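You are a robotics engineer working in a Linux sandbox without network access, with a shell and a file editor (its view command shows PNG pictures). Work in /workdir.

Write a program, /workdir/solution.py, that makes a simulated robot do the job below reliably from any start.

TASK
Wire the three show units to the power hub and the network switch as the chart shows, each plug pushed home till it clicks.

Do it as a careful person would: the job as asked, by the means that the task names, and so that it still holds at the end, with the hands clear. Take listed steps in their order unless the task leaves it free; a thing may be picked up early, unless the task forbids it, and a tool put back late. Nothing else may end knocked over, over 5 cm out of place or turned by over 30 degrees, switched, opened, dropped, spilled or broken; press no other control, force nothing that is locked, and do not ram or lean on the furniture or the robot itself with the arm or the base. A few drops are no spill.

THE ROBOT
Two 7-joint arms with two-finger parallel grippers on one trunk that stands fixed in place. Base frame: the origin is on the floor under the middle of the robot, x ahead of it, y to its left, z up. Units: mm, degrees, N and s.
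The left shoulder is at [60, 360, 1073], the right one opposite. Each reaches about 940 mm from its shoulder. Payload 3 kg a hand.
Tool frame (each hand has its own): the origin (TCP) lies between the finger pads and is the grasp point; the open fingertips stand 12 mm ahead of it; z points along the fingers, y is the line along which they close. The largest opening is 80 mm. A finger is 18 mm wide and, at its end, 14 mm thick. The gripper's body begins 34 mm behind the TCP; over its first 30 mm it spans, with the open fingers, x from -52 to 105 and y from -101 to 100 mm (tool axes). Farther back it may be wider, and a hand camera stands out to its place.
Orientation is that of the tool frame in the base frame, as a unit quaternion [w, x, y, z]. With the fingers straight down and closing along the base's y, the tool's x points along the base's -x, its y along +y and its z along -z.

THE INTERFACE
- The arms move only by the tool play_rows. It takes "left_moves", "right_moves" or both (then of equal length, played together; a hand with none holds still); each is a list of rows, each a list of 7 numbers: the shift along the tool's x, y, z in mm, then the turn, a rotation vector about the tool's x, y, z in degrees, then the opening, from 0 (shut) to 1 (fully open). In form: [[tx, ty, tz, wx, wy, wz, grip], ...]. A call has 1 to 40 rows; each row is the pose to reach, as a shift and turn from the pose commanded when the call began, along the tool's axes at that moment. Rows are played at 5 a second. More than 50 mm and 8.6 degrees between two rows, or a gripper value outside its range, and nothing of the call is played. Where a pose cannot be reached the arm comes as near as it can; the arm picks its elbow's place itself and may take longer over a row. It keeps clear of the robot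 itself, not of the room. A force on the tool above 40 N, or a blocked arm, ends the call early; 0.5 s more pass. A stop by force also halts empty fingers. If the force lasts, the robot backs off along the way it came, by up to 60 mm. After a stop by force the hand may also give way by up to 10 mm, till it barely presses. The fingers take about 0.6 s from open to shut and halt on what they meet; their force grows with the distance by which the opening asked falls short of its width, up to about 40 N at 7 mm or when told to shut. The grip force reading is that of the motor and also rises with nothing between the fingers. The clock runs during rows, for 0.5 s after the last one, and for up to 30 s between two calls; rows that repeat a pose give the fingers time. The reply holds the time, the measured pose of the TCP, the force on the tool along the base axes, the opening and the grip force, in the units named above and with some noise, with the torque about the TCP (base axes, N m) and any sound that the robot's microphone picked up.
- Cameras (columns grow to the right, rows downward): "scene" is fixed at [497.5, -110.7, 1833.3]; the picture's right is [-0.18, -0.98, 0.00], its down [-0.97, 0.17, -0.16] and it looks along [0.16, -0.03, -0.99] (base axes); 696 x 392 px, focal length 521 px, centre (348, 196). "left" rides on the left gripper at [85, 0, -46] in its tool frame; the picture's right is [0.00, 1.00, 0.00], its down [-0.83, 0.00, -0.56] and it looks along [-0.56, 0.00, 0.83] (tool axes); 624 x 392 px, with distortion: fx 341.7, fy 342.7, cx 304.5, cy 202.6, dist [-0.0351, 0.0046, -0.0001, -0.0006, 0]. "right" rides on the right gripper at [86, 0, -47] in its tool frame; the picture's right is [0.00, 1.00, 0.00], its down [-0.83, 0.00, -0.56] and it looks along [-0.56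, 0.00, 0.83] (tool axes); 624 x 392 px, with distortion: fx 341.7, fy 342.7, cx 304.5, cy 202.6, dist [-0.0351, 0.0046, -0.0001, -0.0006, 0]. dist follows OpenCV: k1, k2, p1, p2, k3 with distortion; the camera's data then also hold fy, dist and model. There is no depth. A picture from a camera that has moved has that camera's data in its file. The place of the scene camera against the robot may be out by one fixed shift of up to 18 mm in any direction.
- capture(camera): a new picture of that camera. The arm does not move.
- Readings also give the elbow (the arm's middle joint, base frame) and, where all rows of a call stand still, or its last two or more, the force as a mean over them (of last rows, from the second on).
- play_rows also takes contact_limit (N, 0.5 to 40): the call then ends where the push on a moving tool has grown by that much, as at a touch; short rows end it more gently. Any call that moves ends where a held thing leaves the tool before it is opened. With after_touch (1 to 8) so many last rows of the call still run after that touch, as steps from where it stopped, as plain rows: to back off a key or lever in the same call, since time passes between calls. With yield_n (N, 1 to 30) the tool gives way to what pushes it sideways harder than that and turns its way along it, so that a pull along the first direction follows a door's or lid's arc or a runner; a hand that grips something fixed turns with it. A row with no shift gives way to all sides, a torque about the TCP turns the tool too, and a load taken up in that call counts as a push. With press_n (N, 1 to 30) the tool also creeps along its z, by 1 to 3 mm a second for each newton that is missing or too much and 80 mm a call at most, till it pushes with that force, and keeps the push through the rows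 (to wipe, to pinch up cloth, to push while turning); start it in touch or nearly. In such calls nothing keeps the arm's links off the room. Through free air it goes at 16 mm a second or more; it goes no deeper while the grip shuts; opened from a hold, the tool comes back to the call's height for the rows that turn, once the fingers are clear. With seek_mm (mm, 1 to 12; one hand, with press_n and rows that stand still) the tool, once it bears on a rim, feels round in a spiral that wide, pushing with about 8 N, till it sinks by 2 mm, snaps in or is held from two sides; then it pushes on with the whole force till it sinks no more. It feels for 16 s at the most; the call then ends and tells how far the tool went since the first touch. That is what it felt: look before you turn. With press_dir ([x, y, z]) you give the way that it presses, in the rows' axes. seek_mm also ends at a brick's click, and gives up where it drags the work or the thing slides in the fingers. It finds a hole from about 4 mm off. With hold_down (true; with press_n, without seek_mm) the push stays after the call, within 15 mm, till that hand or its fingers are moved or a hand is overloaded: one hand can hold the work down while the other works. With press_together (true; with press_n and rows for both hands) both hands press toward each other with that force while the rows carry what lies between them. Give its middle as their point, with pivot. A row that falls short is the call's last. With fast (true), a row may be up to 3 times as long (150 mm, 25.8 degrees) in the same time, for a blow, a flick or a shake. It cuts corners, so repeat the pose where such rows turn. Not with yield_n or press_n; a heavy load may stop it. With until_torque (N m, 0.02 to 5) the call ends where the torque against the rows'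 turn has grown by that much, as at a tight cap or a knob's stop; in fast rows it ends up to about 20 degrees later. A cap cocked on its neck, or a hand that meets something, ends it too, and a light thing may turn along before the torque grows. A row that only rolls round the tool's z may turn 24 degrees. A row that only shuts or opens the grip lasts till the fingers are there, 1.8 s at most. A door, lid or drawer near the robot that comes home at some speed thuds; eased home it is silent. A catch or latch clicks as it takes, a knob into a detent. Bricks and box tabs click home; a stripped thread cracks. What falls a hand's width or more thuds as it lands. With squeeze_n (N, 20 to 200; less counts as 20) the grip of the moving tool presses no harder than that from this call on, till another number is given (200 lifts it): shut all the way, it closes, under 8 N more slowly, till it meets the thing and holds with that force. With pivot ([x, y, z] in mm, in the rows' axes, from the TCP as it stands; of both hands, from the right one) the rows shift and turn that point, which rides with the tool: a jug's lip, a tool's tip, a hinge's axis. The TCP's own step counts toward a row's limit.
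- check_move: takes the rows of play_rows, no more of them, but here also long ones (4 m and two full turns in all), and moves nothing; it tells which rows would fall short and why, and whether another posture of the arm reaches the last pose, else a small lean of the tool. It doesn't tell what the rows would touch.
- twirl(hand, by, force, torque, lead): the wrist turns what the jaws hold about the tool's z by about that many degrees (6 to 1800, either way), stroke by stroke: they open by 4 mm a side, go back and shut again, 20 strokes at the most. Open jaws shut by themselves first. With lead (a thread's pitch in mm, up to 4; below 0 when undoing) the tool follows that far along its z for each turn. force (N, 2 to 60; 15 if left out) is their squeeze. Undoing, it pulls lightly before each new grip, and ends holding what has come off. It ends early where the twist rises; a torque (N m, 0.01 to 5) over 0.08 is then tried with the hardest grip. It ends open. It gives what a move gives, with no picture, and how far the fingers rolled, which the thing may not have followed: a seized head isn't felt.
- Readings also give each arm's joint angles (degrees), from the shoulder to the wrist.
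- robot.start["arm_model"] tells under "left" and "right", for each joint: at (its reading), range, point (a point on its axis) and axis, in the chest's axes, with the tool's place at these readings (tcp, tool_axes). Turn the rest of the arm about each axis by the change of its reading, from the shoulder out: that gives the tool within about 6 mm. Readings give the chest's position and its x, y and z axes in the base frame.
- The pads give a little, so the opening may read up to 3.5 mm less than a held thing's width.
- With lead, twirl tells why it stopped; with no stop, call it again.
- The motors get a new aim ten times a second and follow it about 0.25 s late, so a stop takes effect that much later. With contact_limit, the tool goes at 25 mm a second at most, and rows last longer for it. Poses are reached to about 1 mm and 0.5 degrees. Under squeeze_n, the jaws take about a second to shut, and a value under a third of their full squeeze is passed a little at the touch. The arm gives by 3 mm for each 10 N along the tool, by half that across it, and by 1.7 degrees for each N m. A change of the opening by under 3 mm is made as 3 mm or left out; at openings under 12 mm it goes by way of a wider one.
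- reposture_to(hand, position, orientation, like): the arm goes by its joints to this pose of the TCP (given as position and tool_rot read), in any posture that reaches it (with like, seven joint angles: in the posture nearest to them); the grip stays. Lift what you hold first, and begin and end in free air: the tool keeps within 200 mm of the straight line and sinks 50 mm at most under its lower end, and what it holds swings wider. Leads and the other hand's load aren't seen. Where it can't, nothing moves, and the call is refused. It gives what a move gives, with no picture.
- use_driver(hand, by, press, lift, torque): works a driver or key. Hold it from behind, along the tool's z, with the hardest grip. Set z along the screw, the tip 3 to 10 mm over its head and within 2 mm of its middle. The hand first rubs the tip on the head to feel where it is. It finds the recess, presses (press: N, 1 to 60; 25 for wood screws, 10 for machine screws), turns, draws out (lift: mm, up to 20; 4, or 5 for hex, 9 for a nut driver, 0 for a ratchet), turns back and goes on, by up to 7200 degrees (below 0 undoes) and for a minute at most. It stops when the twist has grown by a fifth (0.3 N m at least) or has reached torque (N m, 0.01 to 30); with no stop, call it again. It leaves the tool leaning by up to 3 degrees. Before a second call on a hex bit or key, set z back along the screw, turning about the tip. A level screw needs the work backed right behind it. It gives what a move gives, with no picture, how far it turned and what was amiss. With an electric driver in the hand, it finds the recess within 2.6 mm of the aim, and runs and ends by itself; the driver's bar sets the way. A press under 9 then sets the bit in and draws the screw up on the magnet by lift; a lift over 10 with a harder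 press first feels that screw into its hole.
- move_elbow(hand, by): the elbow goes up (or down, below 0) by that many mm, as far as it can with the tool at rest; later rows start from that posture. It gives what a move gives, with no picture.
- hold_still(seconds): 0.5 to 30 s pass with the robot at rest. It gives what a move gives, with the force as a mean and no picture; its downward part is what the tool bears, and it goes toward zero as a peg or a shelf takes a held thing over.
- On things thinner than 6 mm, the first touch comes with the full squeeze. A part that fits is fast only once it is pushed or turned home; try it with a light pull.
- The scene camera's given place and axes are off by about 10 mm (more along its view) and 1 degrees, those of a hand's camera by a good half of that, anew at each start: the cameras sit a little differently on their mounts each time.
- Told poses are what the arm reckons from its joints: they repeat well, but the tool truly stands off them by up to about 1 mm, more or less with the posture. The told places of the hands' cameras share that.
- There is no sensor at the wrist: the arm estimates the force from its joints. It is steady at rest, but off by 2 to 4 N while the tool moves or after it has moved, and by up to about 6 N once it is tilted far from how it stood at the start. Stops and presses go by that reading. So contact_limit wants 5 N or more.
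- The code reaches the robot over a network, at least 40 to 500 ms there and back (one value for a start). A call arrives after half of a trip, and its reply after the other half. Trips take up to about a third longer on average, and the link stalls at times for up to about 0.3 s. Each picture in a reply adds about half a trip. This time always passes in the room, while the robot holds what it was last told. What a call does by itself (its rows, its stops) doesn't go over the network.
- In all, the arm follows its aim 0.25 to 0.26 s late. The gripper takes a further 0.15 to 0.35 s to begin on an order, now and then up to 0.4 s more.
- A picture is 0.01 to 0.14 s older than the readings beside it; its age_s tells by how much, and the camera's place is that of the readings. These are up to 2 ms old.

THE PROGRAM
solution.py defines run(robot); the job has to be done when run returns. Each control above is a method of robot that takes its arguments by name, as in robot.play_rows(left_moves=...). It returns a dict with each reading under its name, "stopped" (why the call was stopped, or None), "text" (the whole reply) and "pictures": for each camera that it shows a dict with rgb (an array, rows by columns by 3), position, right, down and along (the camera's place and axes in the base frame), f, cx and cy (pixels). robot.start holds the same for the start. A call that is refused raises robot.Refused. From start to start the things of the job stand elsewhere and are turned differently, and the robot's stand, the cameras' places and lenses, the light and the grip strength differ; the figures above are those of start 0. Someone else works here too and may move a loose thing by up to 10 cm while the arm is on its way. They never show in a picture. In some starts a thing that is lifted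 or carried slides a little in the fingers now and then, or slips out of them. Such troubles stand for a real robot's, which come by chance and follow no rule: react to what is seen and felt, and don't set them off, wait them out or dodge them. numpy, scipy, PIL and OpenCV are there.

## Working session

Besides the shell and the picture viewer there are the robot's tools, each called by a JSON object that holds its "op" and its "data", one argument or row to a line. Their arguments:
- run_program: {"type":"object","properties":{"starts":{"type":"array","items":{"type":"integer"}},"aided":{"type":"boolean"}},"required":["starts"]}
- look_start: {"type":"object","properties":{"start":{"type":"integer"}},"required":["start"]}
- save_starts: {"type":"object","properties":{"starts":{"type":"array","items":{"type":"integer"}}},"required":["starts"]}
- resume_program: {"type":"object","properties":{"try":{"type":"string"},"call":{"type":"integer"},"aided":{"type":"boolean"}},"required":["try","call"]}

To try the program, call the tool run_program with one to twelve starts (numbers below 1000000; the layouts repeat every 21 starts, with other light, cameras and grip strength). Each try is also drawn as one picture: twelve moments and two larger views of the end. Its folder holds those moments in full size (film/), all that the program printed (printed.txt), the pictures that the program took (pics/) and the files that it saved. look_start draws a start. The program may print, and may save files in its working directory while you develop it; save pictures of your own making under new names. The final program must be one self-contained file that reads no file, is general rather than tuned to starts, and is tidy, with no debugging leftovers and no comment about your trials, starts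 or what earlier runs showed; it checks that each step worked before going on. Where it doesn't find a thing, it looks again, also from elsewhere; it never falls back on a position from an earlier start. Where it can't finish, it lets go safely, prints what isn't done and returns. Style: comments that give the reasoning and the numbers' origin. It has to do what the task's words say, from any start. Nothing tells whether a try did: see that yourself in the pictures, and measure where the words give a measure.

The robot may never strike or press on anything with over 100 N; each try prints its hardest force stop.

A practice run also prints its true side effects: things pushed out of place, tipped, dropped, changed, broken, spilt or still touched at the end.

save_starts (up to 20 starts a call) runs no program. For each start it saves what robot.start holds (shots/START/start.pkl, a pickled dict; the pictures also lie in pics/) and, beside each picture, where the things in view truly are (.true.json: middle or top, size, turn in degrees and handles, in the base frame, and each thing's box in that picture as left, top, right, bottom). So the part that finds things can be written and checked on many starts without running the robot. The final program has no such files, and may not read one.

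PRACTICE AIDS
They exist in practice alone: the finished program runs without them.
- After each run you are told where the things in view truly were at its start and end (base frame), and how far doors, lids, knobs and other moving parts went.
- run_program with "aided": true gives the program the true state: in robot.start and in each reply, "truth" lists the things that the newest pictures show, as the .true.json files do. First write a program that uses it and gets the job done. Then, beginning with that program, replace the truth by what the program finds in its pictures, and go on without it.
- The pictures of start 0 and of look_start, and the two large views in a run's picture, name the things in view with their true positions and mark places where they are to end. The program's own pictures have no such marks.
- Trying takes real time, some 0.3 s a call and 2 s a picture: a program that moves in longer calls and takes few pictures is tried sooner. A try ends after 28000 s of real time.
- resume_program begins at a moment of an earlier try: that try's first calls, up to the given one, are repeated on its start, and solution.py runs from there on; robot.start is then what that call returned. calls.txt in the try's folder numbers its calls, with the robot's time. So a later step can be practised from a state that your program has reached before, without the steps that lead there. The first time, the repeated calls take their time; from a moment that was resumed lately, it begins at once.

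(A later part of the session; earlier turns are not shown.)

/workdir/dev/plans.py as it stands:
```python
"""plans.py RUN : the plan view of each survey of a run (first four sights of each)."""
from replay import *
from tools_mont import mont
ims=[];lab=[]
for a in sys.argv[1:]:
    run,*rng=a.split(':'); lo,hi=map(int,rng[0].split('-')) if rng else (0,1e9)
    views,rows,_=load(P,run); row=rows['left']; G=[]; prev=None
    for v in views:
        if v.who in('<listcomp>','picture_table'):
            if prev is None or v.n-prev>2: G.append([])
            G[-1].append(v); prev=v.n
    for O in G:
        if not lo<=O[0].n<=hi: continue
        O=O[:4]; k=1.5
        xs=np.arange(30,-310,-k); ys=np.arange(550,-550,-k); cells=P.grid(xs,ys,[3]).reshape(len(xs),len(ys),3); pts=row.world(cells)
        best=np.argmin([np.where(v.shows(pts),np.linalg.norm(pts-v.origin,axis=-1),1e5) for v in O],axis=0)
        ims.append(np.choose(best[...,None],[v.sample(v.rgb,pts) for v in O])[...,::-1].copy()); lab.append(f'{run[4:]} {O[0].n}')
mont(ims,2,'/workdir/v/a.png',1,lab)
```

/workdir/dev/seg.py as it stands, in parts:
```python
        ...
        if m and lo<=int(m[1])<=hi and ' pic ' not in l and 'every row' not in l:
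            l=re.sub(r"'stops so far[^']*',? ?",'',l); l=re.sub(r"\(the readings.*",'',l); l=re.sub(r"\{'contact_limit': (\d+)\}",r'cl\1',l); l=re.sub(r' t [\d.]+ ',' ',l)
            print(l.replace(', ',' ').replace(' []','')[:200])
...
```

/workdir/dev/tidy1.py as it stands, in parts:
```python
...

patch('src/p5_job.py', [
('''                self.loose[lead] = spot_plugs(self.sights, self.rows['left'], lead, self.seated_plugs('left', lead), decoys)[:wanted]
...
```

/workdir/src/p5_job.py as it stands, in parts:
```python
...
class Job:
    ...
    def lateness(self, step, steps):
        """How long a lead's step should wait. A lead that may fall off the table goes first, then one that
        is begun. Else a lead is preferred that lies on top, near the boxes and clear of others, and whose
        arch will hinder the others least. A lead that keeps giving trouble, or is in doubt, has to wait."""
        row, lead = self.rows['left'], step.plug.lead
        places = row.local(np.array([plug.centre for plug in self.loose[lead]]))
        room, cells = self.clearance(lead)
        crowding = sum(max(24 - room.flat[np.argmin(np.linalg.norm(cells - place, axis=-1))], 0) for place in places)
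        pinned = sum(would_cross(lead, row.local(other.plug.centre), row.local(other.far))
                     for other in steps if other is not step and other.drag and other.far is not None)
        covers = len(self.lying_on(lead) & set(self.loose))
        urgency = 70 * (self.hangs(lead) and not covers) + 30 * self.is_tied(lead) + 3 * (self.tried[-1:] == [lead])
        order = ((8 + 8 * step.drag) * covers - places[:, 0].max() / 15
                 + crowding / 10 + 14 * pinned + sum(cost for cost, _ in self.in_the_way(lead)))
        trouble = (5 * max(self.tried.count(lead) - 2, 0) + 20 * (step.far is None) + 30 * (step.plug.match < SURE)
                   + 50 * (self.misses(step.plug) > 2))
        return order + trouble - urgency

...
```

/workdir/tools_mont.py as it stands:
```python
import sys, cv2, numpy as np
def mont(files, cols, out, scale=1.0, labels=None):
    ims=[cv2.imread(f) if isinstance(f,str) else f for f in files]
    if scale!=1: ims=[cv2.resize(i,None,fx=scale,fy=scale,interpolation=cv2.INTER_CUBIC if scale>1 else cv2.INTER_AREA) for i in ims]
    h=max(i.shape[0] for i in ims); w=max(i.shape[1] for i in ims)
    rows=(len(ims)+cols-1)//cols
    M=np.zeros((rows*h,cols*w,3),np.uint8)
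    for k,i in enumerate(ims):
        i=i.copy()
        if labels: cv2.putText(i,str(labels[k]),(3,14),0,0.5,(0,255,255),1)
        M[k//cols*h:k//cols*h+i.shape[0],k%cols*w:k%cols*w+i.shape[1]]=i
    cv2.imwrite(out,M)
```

```bash
cd /workdir && grep -E "^##|heard" runs/054_start282/log.txt | sed "s/'stops so far[^']*'//" | cut -c1-170 | grep -v measured | head -50; cd dev && python3 plans.py 054_start282
```

```text
## [12 t=546] step left red[755.8 73.2 744.8] h-90 t0.0 r0 m0.81 -> server power cinf
## [24 t=564] grasp left [770.4 75.6 753.7] h0 p15 r-0 w0.0 q0.0 rake c0.2
## [42 t=594] step left red[690.9 80.2 744.8] h-109 t0.0 r0 m0.28 -> server power c0.2
## [50 t=608] grasp left [693.1 83.9 754.9] h-109 p3 r-4 w10.2 q0.9 DIRECT c1.7
56 push_home left {'contact_limit': 14} t 625.8 [761.6, 165.0, 785.2] F [0.8, 1.6, 1.2] gap 10.1 ['heard: pop'] Jl50,65,-46,53,-10
58 press left {'seek_mm': 5, 'press_n': 27} t 644.5 [782.2, 163.1, 783.6] F [-29.9, 3.7, 5.1] gap 10.4 ['the left tool went since the first touch: [6.7, 0.6, -0.5]', 'hea
## [81 t=674] inspected {'hub 19 V': -0.8, 'server power': -0.1, 'miner network': -1.6, 'switch 3': -1.7}
## [81 t=674] unseated node power
## [93 t=687] step left white[773.1 32.2 744.8] h-15 t0.0 r0 m0.80 -> node power cinf
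## [101 t=700] grasp left [764.1 33.4 754.6] h-15 p23 r4 w10.2 q1.1 DIRECT c2.0
110 press left {'press_n': 27} t 740.9 [782.2, 23.9, 783.1] F [-27.3, 11.5, 4.1] gap 9.0 ['heard: snap'] Jl56,72,-43,48,7
## [124 t=754] step left red[772.5 457.8 744.8] h72 t0.0 r0 m0.84 -> hub 12 V c0.0
## [132 t=766] grasp left [772.2 453.5 752.2] h74 p11 r0 w10.2 q3.1 DIRECT c0.2
140 press left {'seek_mm': 5, 'press_n': 27} t 791.7 [783.1, 290.4, 781.7] F [-3.0, 1.7, 0.2] gap 9.0 ['the left tool went since the first touch: [9.5, 0.1, -0.7]', 'hear
## [154 t=805] step right yellow[595.3 -200.0 744.8] h-108 t0.0 r0 m0.74 -> switch 1 c1.5
## [162 t=818] grasp right [594.7 -194.9 755.4] h-108 p1 r8 w14.0 q2.6 DIRECT c2.3
170 press right {'seek_mm': 5, 'press_n': 27} t 845.7 [786.1, -249.3, 783.5] F [-4.4, 1.5, 0.2] gap 13.2 ['the right tool went since the first touch: [13.6, 2.1, -0.2]', 
## [184 t=859] step right black[532.9 85.4 744.8] h129 t0.0 r0 m0.07 -> hub 5 V c10.2
## [203 t=888] step right black[637.1 -352.1 744.8] h-87 t0.0 r0 m0.75 -> miner power DRAG c0.2
## [211 t=900] grasp right [636.6 -347.0 753.5] h-88 p10 r0 w10.2 q4.1 DIRECT c0.0
223 press right {'seek_mm': 5, 'press_n': 27} t 965.7 [783.9, -115.1, 782.2] F [-1.8, 1.1, 1.0] gap 9.0 ['the right tool went since the first touch: [9.2, 0.2, 0.3]', 'he
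## [237 t=978] step right black[647.8 -182.6 744.8] h-93 t0.0 r0 m0.54 -> hub 5 V c10.2
## [245 t=990] grasp right [649.2 -167.0 754.9] h-93 p11 r-4 w10.2 q2.1 move c11.3
## [268 t=1038] step right green[592.5 -374.7 744.8] h-116 t0.0 r0 m0.65 -> switch 2 DRAG c0.2
## [276 t=1050] grasp right [594.2 -369.4 753.4] h-117 p9 r0 w14.0 q4.7 DIRECT c0.1
286 press right {'seek_mm': 5, 'press_n': 27} t 1118.0 [785.1, -289.4, 782.5] F [-2.5, -0.2, 0.9] gap 13.2 ['the right tool went since the first touch: [10.1, 0.0, 0.7]',
## [288 t=1121] giveup too many steps failed
## [294 t=1126] END real 703 cpu 57
```

View /workdir/v/a.png

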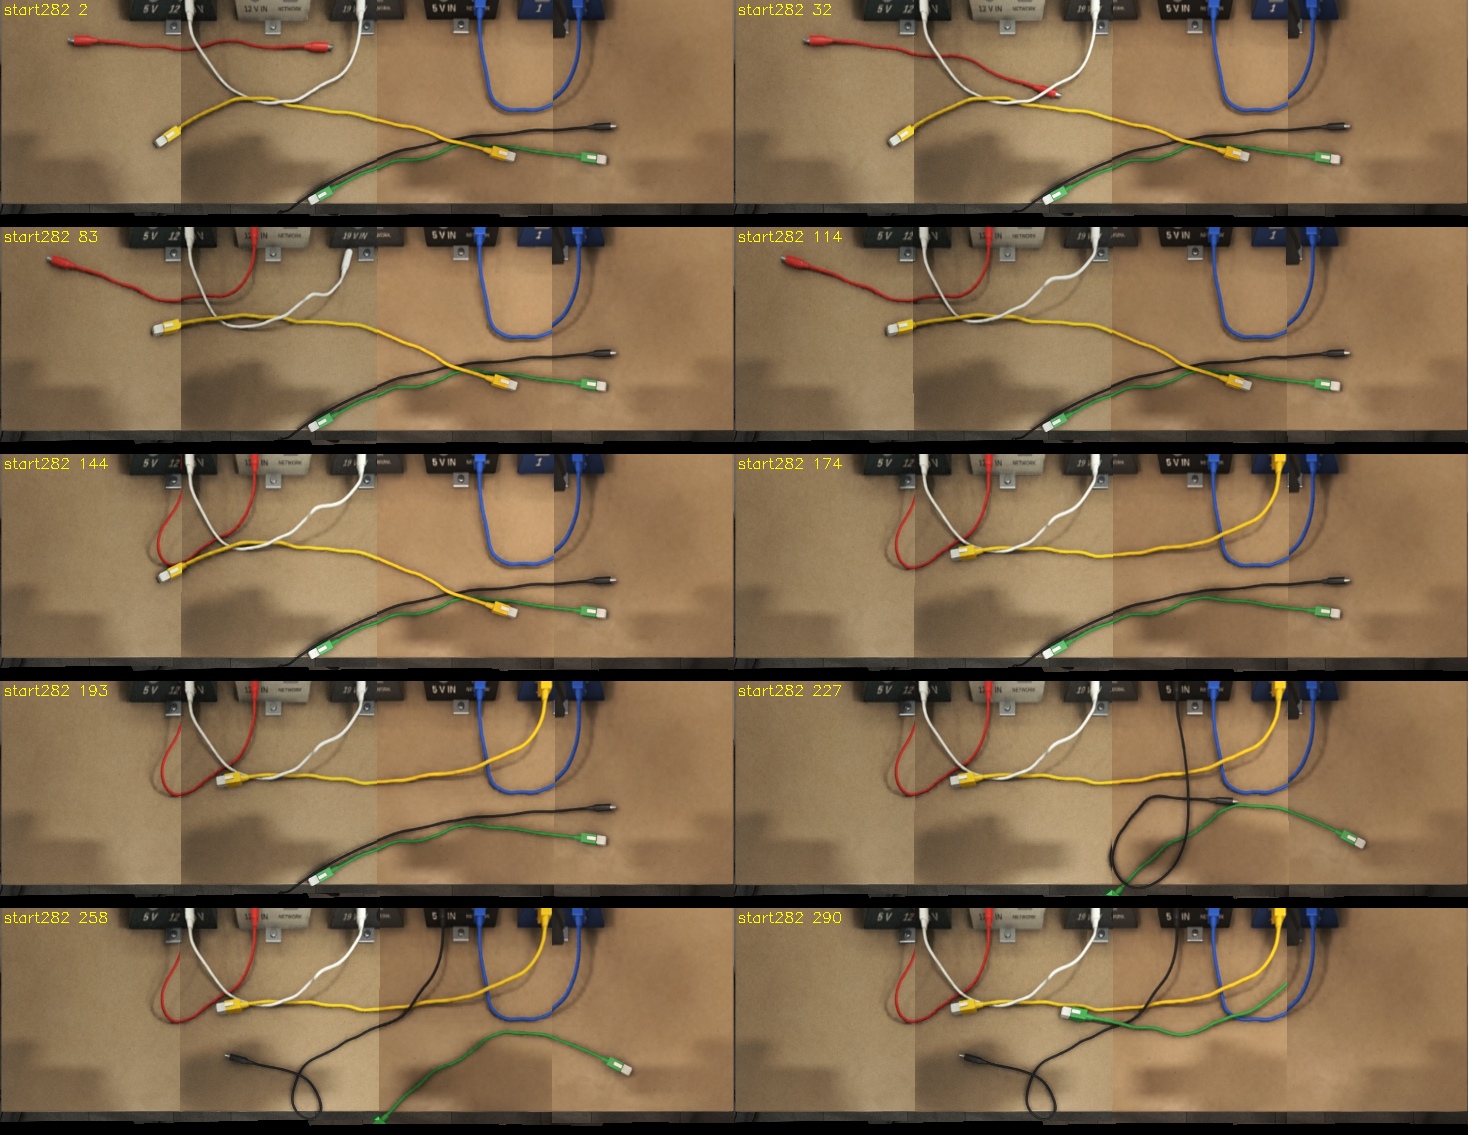

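```bash
cd /workdir && python3 - <<'E'
p='src/p5_job.py'; s=open(p).read()
old='''        """How long a lead's step should wait. A lead that may fall off the table goes first, then one that
        is begun. Else a lead is preferred that lies on top, near the boxes and clear of others, and whose
        arch will hinder the others least. A lead that keeps giving trouble, or is in doubt, has to wait."""
'''
new='''        """How long a lead's step should wait. A lead that may fall off the table goes first, unless it would
        tip others over that lie on it; then one that is begun. Else a lead is preferred that lies on top, near
        the boxes and clear of others, and whose arch will hinder the others least. A lead that keeps giving
        trouble, or is in doubt, has to wait. The weights only rank these reasons in that order."""
'''
assert old in s
open(p,'w').write(s.replace(old,new))
E
cat src/p1_base.py src/p2_row.py
```

```text
"""Wire three show units to a power hub and a network switch, as the chart shows.

The chart:  hub 12 V - red   - SERVER - yellow - switch 1
            hub 19 V - white - NODE   - green  - switch 2
            hub  5 V - black - MINER  - blue   - switch 3      Network plugs go in with the clip up.

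The program finds the row of sockets and calibrates both hand cameras on it. Then, plug by plug,
it surveys the table, measures the chosen plug from three close views, picks it up and pushes it
home till the click is heard. A plug that lies badly is first turned over or laid on a clear spot.
Every step starts from new pictures, so a plug that has slipped or been moved is simply found again.
At the end every socket is looked at once more.

Units: mm, degrees, N. Costs only rank choices: 1 is a slight drawback, 10 about one more step of work.
"""
from dataclasses import dataclass
from functools import partial
from itertools import combinations, product

import cv2
import numpy as np
from scipy.optimize import least_squares, minimize
from scipy.spatial import cKDTree
from scipy.spatial.transform import Rotation

# ------------------------------------------------------------------------------------ the job
# The five boxes are screwed down in one row. All sizes in this block were measured in calibrated
# close-up pictures or by touch. Per socket: its offset to the left of the row's middle, and the
# lead that the wiring chart gives it.
SOCKETS = {
    'hub 5 V': (330, 'black'), 'hub 12 V': (290, 'red'), 'hub 19 V': (250, 'white'),
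    'server power': (164, 'red'), 'server network': (116, 'yellow'),
    'node power': (24, 'white'), 'node network': (-24, 'green'),
    'miner power': (-116, 'black'), 'miner network': (-164, 'blue'),
    'switch 1': (-250, 'yellow'), 'switch 2': (-290, 'green'), 'switch 3': (-330, 'blue'),
}
POWER, NETWORK = ('red', 'white', 'black'), ('yellow', 'green', 'blue')
LEADS = POWER + NETWORK
SOCKET_HEIGHT = 34.0
# Solids of the row: offset to the left, half width, from and to behind the faces, height.
BOXES = [(290, 65, 0, 72, 67), (140, 52, 0, 72, 67), (0, 52, 0, 82, 67), (-140, 52, 0, 72, 67),
         (-290, 65, 0, 62, 67), (-140, 24, 20, 68, 80)]                # the last is the miner's fan
TAB_HALF_WIDTH, TAB_LENGTH, TAB_HEIGHT = 11, 22, 5                     # screw tab before each box

# ---------------------------------------------------------------------------------- the robot
HANDS = ('left', 'right')
SIDE = {'left': 1, 'right': -1}
OTHER = {'left': 'right', 'right': 'left'}
SHOULDER = {hand: np.array([60.0, 360.0 * SIDE[hand], 1073.0]) for hand in HANDS}      # from the robot's data
FULL_OPENING = 80.0
FINGERS_DOWN = np.diag([-1.0, 1.0, -1.0])
UP = np.array([0.0, 0.0, 1.0])


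def rot(axis, angle):
    i, j = {'x': (1, 2), 'y': (2, 0), 'z': (0, 1)}[axis]
    matrix, cos, sin = np.eye(3), np.cos(np.radians(angle)), np.sin(np.radians(angle))
    matrix[i, i], matrix[i, j], matrix[j, i], matrix[j, j] = cos, -sin, sin, cos
    return matrix


def turn(vector):
    return Rotation.from_rotvec(vector, degrees=True).as_matrix()


def turn_vector(matrix):
    return Rotation.from_matrix(matrix).as_rotvec(degrees=True)


def attitude(heading, tilt=0.0, roll=0.0):
    """Axes (ahead, left, up) of a thing that points along heading, its nose raised by tilt."""
    return rot('z', heading) @ rot('y', -tilt) @ rot('x', roll)


def tool_axes(heading=0.0, pitch=0.0, roll=0.0):
    """Fingers down, the camera looking along heading; pitch swings the fingertips forward."""
    return attitude(heading, 0.0, roll) @ rot('y', -pitch) @ FINGERS_DOWN


def wrap(angle):
    return (angle + 180.0) % 360.0 - 180.0


def bearing(vector):
    return np.degrees(np.arctan2(vector[..., 1], vector[..., 0]))


def grid(*axes):
    return np.stack(np.meshgrid(*axes, indexing='ij'), -1).reshape(-1, len(axes)).astype(float)


class GiveUp(Exception):
    """The job cannot be carried on."""


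class View:
    """A hand camera's picture. fix holds the shift and turn that correct the camera's told pose."""

    def __init__(self, shot, fix):
        self.shot, self.rgb = shot, shot['rgb']
        told = Rotation.from_matrix(np.array([shot['right'], shot['down'], shot['along']]).T).as_matrix()
        self.origin = shot['position'] + told @ fix[:3]
        self.axes = told @ turn(fix[3:])

    def project(self, points):
        """Pixels (column, row) of base-frame points; far outside the picture if behind the lens."""
        local = (points - self.origin) @ self.axes
        depth = np.maximum(local[..., 2], 1e-3)
        x, y = local[..., 0] / depth, local[..., 1] / depth
        k1, k2, p1, p2 = self.shot.get('dist', np.zeros(5))[:4]
        r2 = np.minimum(x * x + y * y, 3.0)            # the lens model only holds inside the picture
        gain = 1 + r2 * (k1 + r2 * k2)
        column = self.shot['cx'] + self.shot['f'] * (x * gain + 2 * p1 * x * y + p2 * (r2 + 2 * x * x))
        fy = self.shot.get('fy', self.shot['f'])
        row = self.shot['cy'] + fy * (y * gain + p1 * (r2 + 2 * y * y) + 2 * p2 * x * y)
        return np.where(local[..., 2:] > 5, np.clip(np.stack([column, row], -1), -1e4, 1e4), -1e4)

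    def shows(self, points):
        pixels = self.project(points)
        return np.all((pixels >= 0) & (pixels <= np.array(self.rgb.shape[1::-1]) - 1), axis=-1)

    def sample(self, image, points):
        """The image's values at a 2-D array of points; zero outside the picture."""
        return cv2.remap(image, self.project(points).astype(np.float32), None, cv2.INTER_LINEAR)


class Arms:
    """Moves to absolute poses, on top of the robot's relative rows. Each call starts afresh from
    the measured pose, so errors do not add up; a long move ends within a few mm, a short one within 1."""

    def __init__(self, robot):
        self.robot, self.reading = robot, robot.start
        self.opening = {hand: min(self.gap(hand), FULL_OPENING) for hand in HANDS}
        self.camera_fix = {hand: np.zeros(6) for hand in HANDS}
        self.clicks = self.pops = 0             # heard so far: plugs going home, plugs coming out

    def pose(self, hand):
        w, x, y, z = self.reading[hand + '_tool_rot']
        return np.array(self.reading[hand + '_position'], float), Rotation.from_quat([x, y, z, w]).as_matrix()

    def gap(self, hand):
        return self.reading[hand + '_finger_gap']

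    def call(self, control, **arguments):
        """Any control of the robot. Each reply may tell of sounds."""
        reply = getattr(self.robot, control)(**arguments)
        heard = ' '.join(line for line in reply['text'].splitlines() if line.startswith('heard'))
        self.clicks += heard.count('snap')
        self.pops += heard.count('pop')
        return reply

    def look(self, hand):
        view = View(self.call('capture', camera=hand)['pictures'][hand], self.camera_fix[hand])
        view.hand, view.tool, view.gap = hand, self.pose(hand), self.gap(hand)
        return view

    @staticmethod
    def split(hand, axes):
        """Heading and lean of a tool. The heading is unwrapped to the range of that arm's last
        joint (some 120 degrees outward, 210 inward), so that no path winds it past its stop."""
        x, y, z, w = Rotation.from_matrix(axes @ FINGERS_DOWN).as_quat()
        heading = wrap(np.degrees(2 * np.arctan2(z, w)) + 35 * SIDE[hand]) - 35 * SIDE[hand]
        return heading, turn_vector(rot('z', -heading) @ axes @ FINGERS_DOWN)

    @staticmethod
    def reach_left(hand, position, axes):
        """Millimetres by which the arm could still stretch at this pose. From the arm model: the
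        wrist lies 207 mm behind the TCP and 88 mm off the tool's axis, at most 719 from the shoulder."""
        arm = position - 207 * axes[:, 2] - SHOULDER[hand]
        along = arm @ axes[:, 2]
        return 719 - np.hypot(along, np.sqrt(np.sum(arm ** 2, -1) - along ** 2) - 88)

    def path(self, hand, poses, step, angle_step=6.5):
        """Poses at most step mm and angle_step degrees apart, from the present one through poses.
        A row may be 50 mm and 8.6 degrees long at most."""
        path, (start, start_axes) = [], self.pose(hand)
        for end, end_axes in poses:
            (h0, lean0), (h1, lean1) = self.split(hand, start_axes), self.split(hand, end_axes)
            angle = np.hypot(h1 - h0, np.linalg.norm(lean1 - lean0))
            count = int(np.ceil(max(np.linalg.norm(end - start) / step, angle / angle_step, 1e-3)))
            for t in np.arange(1, count + 1) / count:
                axes = rot('z', h0 + t * (h1 - h0)) @ turn(lean0 + t * (lean1 - lean0)) @ FINGERS_DOWN
                path.append((start + t * (end - start), axes))
            start, start_axes = end, end_axes
        return path

    def rows(self, hand, path):
        """Rows for a path. A turn past half a circle keeps its sense, so that rows stay close."""
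        origin, frame = self.pose(hand)
        rows, last = [], np.zeros(3)
        for position, axes in path:
            vector = turn_vector(frame.T @ axes)
            if np.linalg.norm(vector - last) > 180:
                vector *= 1 - 360 / np.linalg.norm(vector)
            rows.append([*(frame.T @ (position - origin)), *vector, self.opening[hand] / FULL_OPENING])
            last = vector
        return np.array(rows).tolist()

    def send(self, control, **arguments):
        """One call that moves. True unless it was stopped or refused."""
        try:
            self.reading = self.call(control, **arguments)
        except self.robot.Refused:
            return False
        return not self.reading['stopped']

    def play(self, paths, **options):
        """Play the paths of one or both hands together. True if nothing stopped them."""
        length = max(map(len, paths.values()))
        paths = {hand: path + path[-1:] * (length - len(path)) for hand, path in paths.items()}
        per_call = 26                                           # so many rows turn by under half a circle
        for first in range(0, length, per_call):
            moves = {hand + '_moves': self.rows(hand, path[first:first + per_call]) for hand, path in paths.items()}
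            if not self.send('play_rows', **moves, **options):
                return False
        return True

    def is_at(self, hand, pose, tolerance=8.0):
        position, axes = self.pose(hand)
        return max(np.linalg.norm(position - pose[0]), np.linalg.norm(turn_vector(axes.T @ pose[1]))) < tolerance

    def go(self, hand, *poses, step=40.0, opening=None, **options):
        """Move through poses, and rest for one row so that the arm settles. True if it arrived."""
        if opening is not None:
            self.opening[hand] = opening
        path = self.path(hand, poses, step)
        return self.play({hand: path + path[-1:]}, **options) and self.is_at(hand, poses[-1])

    def travel(self, poses):
        """Take empty hands, opened, to poses over the table. With the upper arm upright, its first and
        third joints share an axis and can wind against each other up to their stops. An arm that is
        wound, or held back, is therefore brought there in the posture it had at the start."""
        self.opening.update(dict.fromkeys(poses, FULL_OPENING))
        paths = {hand: self.path(hand, [pose], 47.0) for hand, pose in poses.items()}
        self.play({hand: path + path[-1:] for hand, path in paths.items()})
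        for hand, (position, axes) in poses.items():
            wound = abs(self.reading[hand + '_joint angles'][2]) > 90
            if wound or not self.is_at(hand, (position, axes), 20.0):
                self.send('reposture_to', hand=hand, position=position.tolist(),
                          orientation=np.roll(Rotation.from_matrix(axes).as_quat(), 1).tolist(),
                          like=self.robot.start[hand + '_joint angles'])

    def grip(self, hand, opening, back=0.0):
        """Set the fingers' opening, after drawing back along them. Any load is taken off first, or
        the fingers would scrape; the arm gives by 0.3 mm a newton along them and half that across, and
        up to 4 N of the reading may be its error."""
        force = self.pose(hand)[1].T @ self.reading[hand + '_wrist_force']
        shift = np.sign(force) * np.maximum(abs(force) - 4, 0) * [0.15, 0.15, 0.3] - [0, 0, back]
        rows = [[*shift.tolist(), 0, 0, 0, gap / FULL_OPENING] for gap in (self.opening[hand], opening, opening)]
        self.opening[hand] = opening
        return self.send('play_rows', **{hand + '_moves': rows})

    def can_reach(self, hand, *poses):
        rows = self.rows(hand, self.path(hand, poses, 150.0, 30.0))
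        try:
            return 'fall short' not in self.call('check_move', **{hand + '_moves': rows})['text']
        except self.robot.Refused:
            return False


# ------------------------------------------------------------- finding the sockets, calibration
class Row:
    """The row of boxes as one arm finds it (the arms' told poses differ by a millimetre or two).
    Its axes: into the sockets, to the left along the row, up. Its origin: on the table, below the
    middle of the line of sockets."""

    def __init__(self, middle, heading=0.0, shifts=None):
        self.heading, self.axes = heading, rot('z', heading)
        self.origin = np.asarray(middle, float) - SOCKET_HEIGHT * UP
        self.table = self.origin[2]
        shifts = np.zeros((len(SOCKETS), 3)) if shifts is None else shifts
        self.sockets = {name: self.world([0, offset, SOCKET_HEIGHT]) + shift
                        for (name, (offset, _)), shift in zip(SOCKETS.items(), shifts)}

    def world(self, local):
        return self.origin + np.asarray(local, float) @ self.axes.T

    def local(self, points):
        return (points - self.origin) @ self.axes


def socket_template(name, pitch):
    """How a socket looks from ahead, at pitch mm a pixel: a dark hole in a grey bezel. The sizes are
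    radii and half sides, as measured in close-up pictures."""
    steps = np.arange(-round(11.5 / pitch), round(11.5 / pitch) + 1) * pitch
    y, z = np.meshgrid(steps, -steps)

    def inside(distance):
        return np.clip(0.5 - distance / max(0.8, 2 * pitch), 0, 1)

    if SOCKETS[name][1] in POWER:
        bezel, hole = inside(np.hypot(y, z) - 8.6), inside(np.hypot(y, z) - 3.0)
    else:
        bezel = inside(np.maximum(abs(y) - 10.0, abs(z) - 8.5))
        hole = np.maximum(inside(np.maximum(abs(y) - 6.3, abs(z) - 4.3)),
                          inside(np.maximum(abs(y) - 2.3, abs(z - 6.3) - 0.8)))   # the clip's notch
    face = 1.8 if name.startswith('server') else 0.3           # only the server is lighter than it
    return (face * (1 - bezel) + bezel * (1 - hole) + 0.25 * hole).astype(np.float32)


def front_picture(view, points):
    """Brightness at points. Blue is left out: in it, the switch is as bright as its bezels."""
    return view.sample(view.rgb, points)[..., :2].mean(-1).astype(np.float32)


def find_row(view):
    """Search upright planes within reach ahead of the camera, at 1 mm a pixel, for the pattern of the twelve
    sockets. Returns the sum of their matches (up to 1 for each) and the middle of the pattern."""
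    best = (0.0, None)
    for ahead in np.arange(150.0, 480.0, 6.0):
        ys, zs = np.arange(800.0, -801.0, -1.0), view.origin[2] - np.arange(120.0, 460.0)
        points = np.stack(np.broadcast_arrays(view.origin[0] + ahead, ys[None], zs[:, None]), -1)
        picture = front_picture(view, points)
        picture[::2, ::2] += 6                                  # keeps blank areas from matching
        matches, total = {}, 0.0
        for name, (offset, lead) in SOCKETS.items():
            kind = (lead in POWER, name.startswith('server'))
            if kind not in matches:
                match = cv2.matchTemplate(picture, socket_template(name, 1.0), cv2.TM_CCOEFF_NORMED)
                matches[kind] = cv2.dilate(np.maximum(match - 0.4, 0) / 0.6, np.ones((3, 5)))
            total = total + matches[kind][:, 330 - offset:matches[kind].shape[1] - 330 - offset]
        _, score, _, (column, row) = cv2.minMaxLoc(total)
        if score > best[0]:
            best = (score, points[row + 12, column + 342])       # + half a template, + half the row
    return best


def find_socket(view, row, name, radius):
    """The pixel of a socket that lies within radius of where it is expected, or None."""
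    pitch, centre = 0.25, row.sockets[name]
    sight = centre - view.origin
    steps = np.arange(-round((11.5 + radius) / pitch), round((11.5 + radius) / pitch) + 1) * pitch
    corners = centre + grid([0], [-12, 12], [-12, 12]) @ row.axes.T
    if sight @ row.axes[:, 0] < 0.5 * np.linalg.norm(sight) or not view.shows(corners).all():
        return None
    picture = front_picture(view, centre - steps[None, :, None] * row.axes[:, 1] - steps[:, None, None] * UP)
    match = cv2.matchTemplate(picture, socket_template(name, pitch), cv2.TM_CCOEFF_NORMED)
    _, score, _, (column, line) = cv2.minMaxLoc(match)
    if score < 0.75 or not (0 < column < len(match) - 1 and 0 < line < len(match) - 1):
        return None
    middle = (len(match) - 1) / 2
    return view.project(centre - (column - middle) * pitch * row.axes[:, 1] - (line - middle) * pitch * UP)


def adjust(views, row, fix, radius):
    """Fit the camera's mount error and the row's pose to the sockets seen in all views.
    Returns the row, the camera's fix and how many sightings agree with them within 0.6 mm."""
    seen = []
    for view in views:
        current = View(view.shot, fix)
        found = {name: find_socket(current, row, name, radius) for name in SOCKETS}
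        found = {name: pixel for name, pixel in found.items() if pixel is not None}
        if found:
            seen.append((view.shot, list(found), np.array(list(found.values()))))

    def unpack(x):
        return Row(x[6:9], x[9], np.repeat(x[10:].reshape(5, 3), [3, 2, 2, 2, 3], axis=0))

    def misses(x):
        fitted, result = unpack(x), [np.zeros((0, 2))]
        for shot, names, pixels in seen:
            view, points = View(shot, x[:6]), np.array([fitted.sockets[name] for name in names])
            result.append((view.project(points) - pixels) * ((points - view.origin) @ view.axes[:, 2:]) / shot['f'])
        return np.concatenate(result)

    def residuals(x):
        # Sightings are good to about 0.3 mm. The mount is told to about 6 mm and 0.6 degrees,
        # and a single box may stand a little off the row.
        return np.concatenate([misses(x).ravel() / 0.3, x[:3] / 8, x[3:6] / 0.8, (x[6:9] - start[6:9]) / 30,
                               x[9:10] / 5, x[10:] / 0.5])

    start = np.concatenate([fix, row.origin + SOCKET_HEIGHT * UP, [row.heading], np.zeros(15)])
    x = least_squares(residuals, start, loss='soft_l1', x_scale='jac').x
    return unpack(x), x[:6], int(np.sum(np.linalg.norm(misses(x), axis=1) < 0.6))


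def locate_row(arms):
    """The middle of the sockets as each hand first sees it, from high above the table. The two findings
    must agree as well as uncalibrated cameras can; if they do not, the hands look again from other places."""
    height = np.mean([arms.pose(hand)[0][2] for hand in HANDS])
    for x, y, drop in ((570, 190, 50), (600, 260, 80), (520, 150, 60), (480, 300, 30)):
        arms.travel({hand: (np.array([x, y * SIDE[hand], max(height - drop, 980.0)]), tool_axes(0, 12))
                     for hand in HANDS})
        found = {hand: find_row(arms.look(hand)) for hand in HANDS}
        scores, middles = zip(*found.values())
        if min(scores) > 2.0 and np.linalg.norm(middles[0] - middles[1]) < 45:
            return dict(zip(HANDS, middles))
    raise GiveUp('the row of boxes was not found')


def calibrate(arms, hand, middle):
    """Look at the sockets with the hand turned about all three axes, which tells the camera's place
    on the hand. The search for each socket narrows as the fit improves; spare views are added if too
    few sightings agree. Poses: before the faces, outward, above the table; heading, pitch, roll."""
    far = [(140, 230, 170, 0, 15, 0), (120, 300, 140, -30, 15, 0), (120, 150, 140, 35, 10, 0)]
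    near = [(70, 120, 105, -15, 20, 0), (85, 150, 105, 0, 22, -20), (85, 230, 105, 0, 22, 20),
            (55, 230, 95, 0, 0, 0), (50, 290, 85, 0, 15, 0)]
    spare = [(100, 200, 120, 20, 15, 10), (100, 260, 120, -20, 5, -10), (60, 170, 90, 0, 15, 0),
             (130, 100, 130, 0, 20, 0)]
    side, row, views = SIDE[hand], Row(middle), []
    for batch, radii in ((far, (14, 5)), (near, (7, 3)), (spare, (7, 3))):
        for before, outward, above, heading, pitch, roll in batch:
            arms.go(hand, (row.world([-before, side * outward, above]),
                           tool_axes(row.heading + side * heading, pitch, side * roll)))
            views.append(arms.look(hand))
        for radius in radii:
            row, arms.camera_fix[hand], agreeing = adjust(views, row, arms.camera_fix[hand], radius)
        if batch is not far and agreeing >= 24:
            return row
    raise GiveUp(f'the {hand} camera could not be calibrated')
```

```bash
cd /workdir && cat src/p3_see.py
```

```text
# ------------------------------------------------------------------------------ seeing the leads
# The leads' measured tints as log(red / green), log(blue / green), less those of the table in the same
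# picture, so that a camera's colour cast drops out. White, black and metal share the tint of grey.
TINTS = {'red': (0.96, 0.15), 'yellow': (0.0, -1.15), 'green': (-0.93, -0.35), 'blue': (-0.62, 0.9),
         'grey': (-0.17, 0.23)}
OWN, PALE, METAL = range(3)


def block(xs, half_width, zs):
    return grid(xs, [-half_width, half_width], zs)


def barrel(xs, radii):
    angles = np.arange(12) * np.pi / 6
    return np.array([[x, r * np.cos(a), r * np.sin(a)] for x, r in zip(xs, radii) for a in angles])


# A plug's convex parts about its middle (x toward the tip, z toward the clip), and their looks:
# boot, body, tip and clip, as measured in close-up pictures.
POWER_PARTS = [(barrel([-22, -12], [2.5, 3.5]), OWN), (barrel([-12, 13], [5.1, 5.1]), OWN),
               (barrel([13, 21.5], [2.75, 2.75]), METAL)]
NETWORK_PARTS = [(barrel([-23.5, -12.5], [3.0, 4.25]), OWN), (block([-12.5, 10.5], 7, [-5.75, 5.75]), OWN),
                 (block([10.5, 23.5], 5.85, [-4, 4]), PALE), (block([-2.5, 10.5], 2.5, [5.75, 7.05]), PALE)]


@dataclass
class Plug:
    lead: str
    centre: np.ndarray
    heading: float
    tilt: float = 0.0
    roll: float = 0.0
    match: float = 0.0

    @property
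    def axes(self):
        return attitude(self.heading, self.tilt, self.roll)

    @property
    def quarters(self):
        """Quarter turns about its axis away from clip up."""
        return round(self.roll / 90)

    @property
    def parts(self):
        return POWER_PARTS if self.lead in POWER else NETWORK_PARTS

    @property
    def tip(self):
        return self.parts[2][0][:, 0].max()


def solids(margin=0.0):
    """Low and high corners of the boxes and their screw tabs, in the row's axes."""
    boxes = [([start, y - half, -50], [end, y + half, top]) for y, half, start, end, top in BOXES]
    tabs = [([-TAB_LENGTH, y - TAB_HALF_WIDTH, -50], [0, y + TAB_HALF_WIDTH, TAB_HEIGHT]) for y, *_ in BOXES[:5]]
    return np.array(boxes + tabs, float) + np.array([-margin, margin])[:, None]


def fill(canvas, pixels, value):
    hull = cv2.convexHull(np.round(pixels * 16).astype(np.int32))
    cv2.fillConvexPoly(canvas, hull, value, cv2.LINE_AA, 4)


def ramp(values, low, high):
    return np.clip((values - low) / (high - low), 0, 1)


class Sight:
    """What each pixel of a view shows: ink[colour] from 0 to 1, cords[colour] (the same, for following
    a cord from afar), bare (the table top), and hidden (boxes, fingers and all beyond the table, where a
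    colour proves little)."""

    def __init__(self, view, row, table):
        self.view = view
        self.hidden = self.mask(row, table)
        image = np.log(cv2.GaussianBlur(view.rgb.astype(np.float32), (0, 0), 0.8) + 6)
        tint, light = image[..., ::2] - image[..., 1:2], image.mean(-1)
        tint -= np.median(tint[~self.hidden], axis=0) if not self.hidden.all() else 0
        # The arm's shadow tints and dims the table unevenly, so it is also levelled locally.
        self.bare = ramp(np.linalg.norm(cv2.GaussianBlur(tint, (0, 0), 1.2), axis=-1), 0.16, 0.08)
        weight = (self.bare * ~self.hidden + 1e-4).astype(np.float32)
        total = cv2.GaussianBlur(weight, (0, 0), 14)
        light -= cv2.GaussianBlur(light * weight, (0, 0), 14) / total
        tint -= cv2.GaussianBlur(tint * (weight[..., None] - 1e-4), (0, 0), 14) / total[..., None]

        def likeness(colour, low, high, tolerance):
            pure = np.array(TINTS[colour], np.float32)
            share = tint @ pure / (pure @ pure)
            off = np.linalg.norm(tint - np.clip(share, 0, 1.4)[..., None] * pure, axis=-1)
            return ramp(share, low, high) * ramp(off, 1.5 * tolerance, tolerance)

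        self.ink = {colour: likeness(colour, 0.35, 0.65, 0.3) for colour in TINTS if colour != 'grey'}
        self.ink['blue'] *= ~self.switch
        # From afar the black cord is too thin to keep its tint, but no shadow is as dark a line.
        dark_line = ramp(cv2.morphologyEx(image.max(-1), cv2.MORPH_BLACKHAT, np.ones((11, 11))), 0.45, 0.65)
        dark_line *= ramp(np.max(list(self.ink.values()), axis=0), 0.5, 0.1)
        # In a blurred edge the lighter side sets the tint, hence the lower bar for black. The
        # blurred edge of a blue lead is grey, too, and is left out.
        plain = (1 - cv2.dilate(self.ink['blue'], np.ones((5, 5)))) * ~self.hidden
        self.ink['white'] = likeness('grey', 0.4, 0.8, 0.13) * ramp(light, -0.2, 0.05) * ~self.hidden
        self.ink['black'] = likeness('grey', 0.15, 0.5, 0.13) * ramp(light, -0.1, -0.35) * plain
        self.metal = likeness('grey', 0.3, 0.7, 0.13) * ~self.hidden
        self.cords = {lead: np.maximum(ink, dark_line * (lead == 'black')) * ~self.hidden
                      for lead, ink in self.ink.items()}

    def evidence(self, lead):
        """Per pixel, from -1 to 1, how well it suits each of a plug's three looks. Another lead
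        counts neither way, since it may lie across the plug."""
        own = self.ink[lead]
        pale = np.maximum(self.ink['white'], 0.5 * self.metal)
        other = np.max([ink for colour, ink in self.ink.items() if colour not in (lead, 'white')], axis=0)
        other = np.maximum(other, self.hidden * 0.8) * (1 - own)
        return np.stack([2 * own + np.maximum(other, 0.6 * pale * (1 - own)),
                         2 * pale + other * (1 - pale), 2 * self.metal + other * (1 - self.metal)], -1) - 1

    def mask(self, row, table):
        view = self.view

        def silhouette(corners, origin, axes):
            points = origin + grid(*np.linspace(*corners, 9).T) @ axes.T
            pixels = view.project(points[(points - view.origin) @ view.axes[:, 2] > 8])
            canvas = np.zeros(view.rgb.shape[:2], np.uint8)
            if len(pixels):
                fill(canvas, pixels, 255)
            return canvas > 127

        boxes = [silhouette(np.maximum(corners, [-99, -999, 0]), row.origin, row.axes) for corners in solids(1.5)]
        fingers = [silhouette([[-12, side * (view.gap / 2 - 2), -35], [12, side * (view.gap / 2 + 24), 14]], *view.tool)
                   for side in (1, -1)]
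        self.switch = boxes[4]
        return np.any(boxes + fingers, axis=0) | ~silhouette(table, row.origin, row.axes)


class PlugFit:
    """Compares a drawing of a plug with the sights of one place."""

    def __init__(self, sights, lead, place):
        self.lead, self.sights = lead, [sight for sight in sights if sight.view.shows(place)]
        self.evidence = [sight.evidence(lead).astype(np.float32) for sight in self.sights]
        # Square millimetres per pixel, so that near and far views count alike.
        self.areas = [((place - s.view.origin) @ s.view.axes[:, 2] / s.view.shot['f']) ** 2 for s in self.sights]

    def score(self, plug, swell=0.0):
        """The evidence within the plug's outline, and the size of that outline. Blur and shade
        make a plug look thicker or thinner; swell (mm) takes that up, or the pose would."""
        axes, parts = plug.axes, plug.parts
        corners = np.concatenate([part for part, _ in parts])
        corners = corners * (1 + swell / np.maximum(np.hypot(corners[:, 1:2], corners[:, 2:]), 2) * [0.15, 1, 1])
        corners = plug.centre + corners @ axes.T
        ends = np.cumsum([0] + [len(part) for part, _ in parts])
        total, size = 0.0, 1e-9
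        for sight, evidence, area in zip(self.sights, self.evidence, self.areas):
            pixels = sight.view.project(corners)
            low = np.maximum(pixels.min(0) - 1, 0).astype(int)
            high = np.minimum(pixels.max(0) + 3, evidence.shape[1::-1]).astype(int)
            if np.any(high <= low):
                continue
            eye = (sight.view.origin - plug.centre) @ axes
            order = sorted(range(3), key=lambda i: -abs(parts[i][0][:, 0].mean() - eye[0]))     # far to near
            if len(parts) > 3:
                order = order + [3] if eye[2] > 5.75 else [3] + order
            canvas = np.zeros((high[1] - low[1], high[0] - low[0], 3), np.uint8)
            for i in order:
                fill(canvas, pixels[ends[i]:ends[i + 1]] - low, [255 * (parts[i][1] == look) for look in range(3)])
            total += area * np.vdot(canvas, evidence[low[1]:high[1], low[0]:high[0]]) / 255
            size += area * sum(cv2.sumElems(canvas)) / 255
        return total, size

    def refine(self, plug, steps, evaluations):
        """Climb from plug; steps are the first strides along x, y, z, heading, tilt, roll (0: fixed), swell."""
        start, free = np.array([*plug.centre, plug.heading, plug.tilt, plug.roll, -0.4]), np.flatnonzero(steps)

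        def pose(x):
            values = start.copy()
            values[free] += x * np.array(steps)[free]
            return Plug(self.lead, values[:3], *values[3:6]), np.clip(values[6], -1.2, 0.6)

        simplex = np.vstack([np.zeros(len(free)), np.eye(len(free))])
        best, swell = pose(minimize(lambda x: -self.score(*pose(x))[0], simplex[0], method='Nelder-Mead',
                                    options=dict(initial_simplex=simplex, maxfev=evaluations, xatol=0.03, fatol=0.3)).x)
        total, size = self.score(best, swell)
        best.heading, best.roll, best.match = wrap(best.heading), wrap(best.roll), total / size
        return total, best


def measure_plug(sights, guess, row, seated, least_match):
    """The full pose of the loose plug near guess, or None. A plug on top of others stands higher than
    guessed, so the fit also starts from the best point of a coarse search through space."""
    fit = PlugFit(sights, guess.lead, guess.centre)
    if len(fit.sights) < 2:
        return None
    places = guess.centre + grid(np.arange(-24, 25, 3), np.arange(-24, 25, 3), np.arange(-3, 31, 3))
    for other in seated:
        places = places[np.linalg.norm(places - other.centre, axis=1) > 20]
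    probes = grid([-9, -4, 1, 6], [-3.5, 3.5], [0]) @ attitude(guess.heading).T
    votes = sum(sight.view.sample(np.ascontiguousarray(evidence[..., OWN]), places[:, None] + probes).mean(1)
                for sight, evidence in zip(fit.sights, fit.evidence))
    best = places[np.argmax(votes - 0.004 * np.linalg.norm(places - guess.centre, axis=1))]
    starts, network = [best] + [guess.centre] * int(np.linalg.norm(best - guess.centre) > 7), guess.lead in NETWORK
    rough = [fit.refine(Plug(guess.lead, start, guess.heading, guess.tilt, roll), [2, 2, 2, 8, 8, 15 * network], 120)
             for start in starts for roll in ((0, 90, 180, -90) if network else (0,))]
    plug = max(rough, key=lambda scored: scored[0])[1]
    for _ in range(2):
        _, plug = fit.refine(plug, [1, 1, 1, 3, 3, 6 * network, 0.3], 250)
    # Cords that cross can look like a plug, but one that would stick in the table.
    lowest = plug.centre[2] - plug.tip * abs(plug.axes[2, 0]) - row.table
    apart = all(np.linalg.norm(plug.centre - other.centre) > 12 for other in seated)
    return plug if plug.match > least_match and lowest > -3 and apart else None


def is_there(sights, plug):
    """Whether all sights show something along a seated plug's axis, and of its colour; its cord may bend
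    it a little. Shade takes up to half the ink from a white or black plug, so merely hiding the table
    counts as well."""
    line = grid(np.arange(-40, -5, 2), [-1, 0, 1], [0])
    probes = np.array([plug.centre + 12 * plug.axes[:, 0] + line @ attitude(plug.heading + aside, up).T
                       for aside, up in product(range(-20, 21, 5), (-10, -5, 0, 5, 10))])
    shares = []
    for sight in sights:
        clear = sight.view.sample((~sight.hidden).astype(np.float32), probes) > 0.99
        if clear.sum(1).min() > 9:
            likeness = sight.view.sample((sight.ink[plug.lead] + 1 - sight.bare) / 2, probes)
            shares.append((likeness * clear).sum(1) / clear.sum(1))
    return bool(shares) and np.min(shares, axis=0).max() > 0.45


def plan_view(row, sights, layer, height):
    """layer(sight) seen from above, on a level plane at 2 mm a cell; NaN where no sight shows it.
    Returns one map for each sight, and the cells in the row's axes."""
    xs, ys = np.arange(-340, 101, 2), np.arange(-640, 641, 2)
    cells = grid(xs, ys, [height]).reshape(len(xs), len(ys), 3)
    points = row.world(cells)
    return np.array([np.where(s.view.shows(points), s.view.sample(layer(s).astype(np.float32), points), np.nan)
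                     for s in sights]), cells


def measure_table(views, row):
    """Low and high corner of the table top in the row's axes: 5 mm inside where its colour ends.
    The strip right before the boxes gives that colour."""
    before_row = np.array([[-180, -380, 0], [0, 380, 0]], float)
    maps, cells = plan_view(row, [Sight(view, row, before_row) for view in views], lambda s: s.bare, 0)
    bare, x, y = np.nan_to_num(maps).max(0), cells[:, 0, 0], cells[0, :, 1]
    beyond_x = x[(np.median(bare[:, abs(y) < 380], axis=1) < 0.3) & (x < -180)]
    beyond_y = y[(np.median(bare[(x > -180) & (x < -30)], axis=0) < 0.3) & (abs(y) > 380)]
    return np.array([[beyond_x.max(initial=x[0]) + 5, beyond_y[beyond_y < 0].max(initial=y[0]) + 5, 0],
                     [150, beyond_y[beyond_y > 0].min(initial=y[-1]) - 5, 0]])


def spot_plugs(sights, row, lead, seated, decoys):
    """Plugs of a lead that lie on the table, best first. A plug is the thickest part of its lead;
    each thick spot is tried against the plug's outline. Seated plugs are passed over, and a find
    at one of the decoy places counts for less."""
    found = []
    maps, cells = plan_view(row, sights, lambda s: s.ink[lead], 6)
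    for sight, ink in zip(sights, maps):
        thickness = cv2.GaussianBlur(np.nan_to_num(ink), (0, 0), 2.0)
        for _ in range(5):
            _, peak, _, (column, line) = cv2.minMaxLoc(thickness)
            if peak < 0.35:
                break
            cv2.circle(thickness, (column, line), 14, 0, -1)
            plug = fit_flat(sight, lead, row.world(cells[line, column]))
            if plug and all(np.linalg.norm(np.subtract(*sight.view.project(np.array([plug.centre, other.centre])))) > 25
                            for other in seated):
                plug.match -= 0.3 * sum(np.linalg.norm(plug.centre - place) < 18 for place in decoys)
                found.append(plug)
    plugs = []
    for plug in sorted(found, key=lambda plug: -plug.match):
        twin = any(np.linalg.norm(plug.centre - other.centre) < 30 + 40 * (abs(wrap(plug.heading - other.heading)) < 45)
                   for other in plugs)
        if plug.match > 0 and not twin:
            plugs.append(plug)
    return plugs


def fit_flat(sight, lead, place):
    """The best plug lying flat near place, from a single sight; None unless it is seen whole."""
    fit = PlugFit([sight], lead, place)
    if not fit.sights:
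        return None
    heading = max(range(0, 360, 15), key=lambda h: fit.score(Plug(lead, place, h), -0.4)[0])
    both_ways = [fit.refine(Plug(lead, place, heading + half), [3, 3, 0, 8], 45)[1] for half in (0, 180)]
    for plug in both_ways:                                         # the cord leaves at the back only
        fan = np.array([grid([30, 36, 42], [0], [0]) @ attitude(plug.heading + a).T for a in range(-20, 21, 4)])
        ahead, behind = (sight.view.sample(sight.ink[lead], plug.centre + k * fan).max(0).mean() for k in (1, -1))
        plug.match += 0.4 * (behind - ahead - 1)
    plug = max(both_ways, key=lambda plug: plug.match)
    return plug if sight.view.shows(plug.centre + grid([-32, 26], [0], [0]) @ plug.axes.T).all() else None


def crossing_leads(sight, lead):
    """The leads that lie across a lead: each of them fills a break in its colour. The pieces are joined
    by the shortest bridges, of up to 80 pixels: a shallow crossing, or the length of a plug. They are
    thinned first, which drops the pale edges of other leads and makes a bridge start mid-cord."""
    mask = cv2.erode((sight.cords[lead] > 0.5).astype(np.uint8), np.ones((3, 3)))
    count, labels, stats, _ = cv2.connectedComponentsWithStats(mask)
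    pieces = [np.argwhere(labels == label) for label in range(1, count) if stats[label, 2:4].max() > 26]
    bridges = []
    for i, j in combinations(range(len(pieces)), 2):
        gaps, nearest = cKDTree(pieces[j]).query(pieces[i])
        bridges.append((gaps.min(), i, j, np.linspace(pieces[i][gaps.argmin()], pieces[j][nearest[gaps.argmin()]], 15)))
    found, groups = set(), np.arange(len(pieces))
    for gap, i, j, line in sorted(bridges, key=lambda bridge: bridge[0]):
        if gap < 80 and groups[i] != groups[j]:
            groups[groups == groups[j]] = groups[i]
            pixels = tuple(line[2:-2].round().astype(int).T)
            # A network plug's tip passes for white, and shade for black, so these two count less.
            share, colour = max((sight.cords[other][pixels].mean() * (0.6 if other in ('white', 'black') else 1), other)
                                for other in LEADS if other != lead)
            if share > 0.13 and np.mean(sight.bare[pixels] * (1 - sight.cords['black'][pixels])) < 0.3:
                found.add(colour)
    return found


def cord_points(sights, colour, floor, counts=lambda points: True):
    """Points along the middle of a cord, over some points of a floor. A point of space holds the cord if
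    two sights or more show it and all find its colour; the middle of each upright run of them is taken."""
    heights, inks, shown = np.arange(-10.0, 33.0, 1.5), [], 0
    points = floor[:, None] + heights[:, None] * UP
    for sight in sights:
        clear = sight.view.sample((~sight.hidden).astype(np.float32), points)
        inks.append(np.maximum(sight.view.sample(sight.ink[colour], points), 1 - clear))
        shown = shown + clear
    filled = np.min(inks, axis=0) * (shown > 1.5) * counts(points)
    weight = filled.sum(1)
    return (floor + np.outer(filled @ heights / np.maximum(weight, 1e-6), UP))[weight > 1.5]


def measure_cord(sights, guess):
    """The piece of a cord that lies beside a guessed one, both as plug-like poses; None if it is not seen."""
    floor = grid(np.arange(-14, 15, 2), np.arange(-30, 31, 1.5), [7]) @ guess.axes.T
    cord = cord_points(sights, guess.lead, guess.centre + floor)
    if len(cord) < 12:
        return None
    way = np.linalg.svd(cord - cord.mean(0))[2][0]
    return Plug(guess.lead, cord.mean(0), bearing(way * (way @ guess.axes[:, 0])))


def trace_cord(sights, plug, table):
    """The cord behind a plug, as pieces 6 mm apart: distance from the plug's middle, and the piece as
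    a plug-like pose. Each piece takes the direction that best suits the next 18 mm."""
    evidence = [np.ascontiguousarray(sight.evidence(plug.lead)[..., OWN], np.float32) for sight in sights]
    bends = grid(np.arange(-20, 21, 2.5), np.arange(-15, 16, 5))
    point, heading, tilt, pieces = plug.centre - 22 * plug.axes[:, 0], plug.heading, plug.tilt, []
    for distance in range(28, 130, 6):
        ways = np.array([attitude(heading + aside, tilt + up)[:, 0] for aside, up in bends])
        probes = point - ways[:, None] * np.arange(3, 19, 3)[:, None]
        probes[..., 2] = np.maximum(probes[..., 2], table + 1.5)
        votes = sum(sight.view.sample(each, probes).mean(1) for sight, each in zip(sights, evidence))
        best = np.argmax(votes - 0.01 * abs(bends).sum(1) - 0.01 * abs(tilt + bends[:, 1]))
        if votes[best] < 0.3:
            break
        point, heading, tilt = probes[best, 1], heading + bends[best, 0], tilt + bends[best, 1]
        pieces.append((distance, Plug(plug.lead, point, heading, 0.0, plug.roll)))
    return pieces


def other_cords(sights, plug, behind):
    """Points along the middle of other leads' cords round a plug, to behind mm behind it."""
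    floor = grid(np.arange(-behind, 37, 2), np.arange(-behind / 2 - 10, behind / 2 + 11, 1.5), [0])
    floor = plug.centre + floor @ attitude(plug.heading).T
    # The plug's own tip looks white in the light and black in the shade; a clip looks white.
    pale_from = {'white': 8 if plug.lead in POWER else -6, 'black': 8}

    def foreign(colour, points):
        along, aside, _ = np.moveaxis((points - plug.centre) @ plug.axes, -1, 0)
        own = (along < plug.tip + 6) & (abs(aside) < (5 if plug.lead in POWER else 9))
        return ~(own & (along > pale_from.get(colour, np.inf)))

    return np.concatenate([cord_points(sights, colour, floor, partial(foreign, colour))
                           for colour in LEADS if colour != plug.lead])
```

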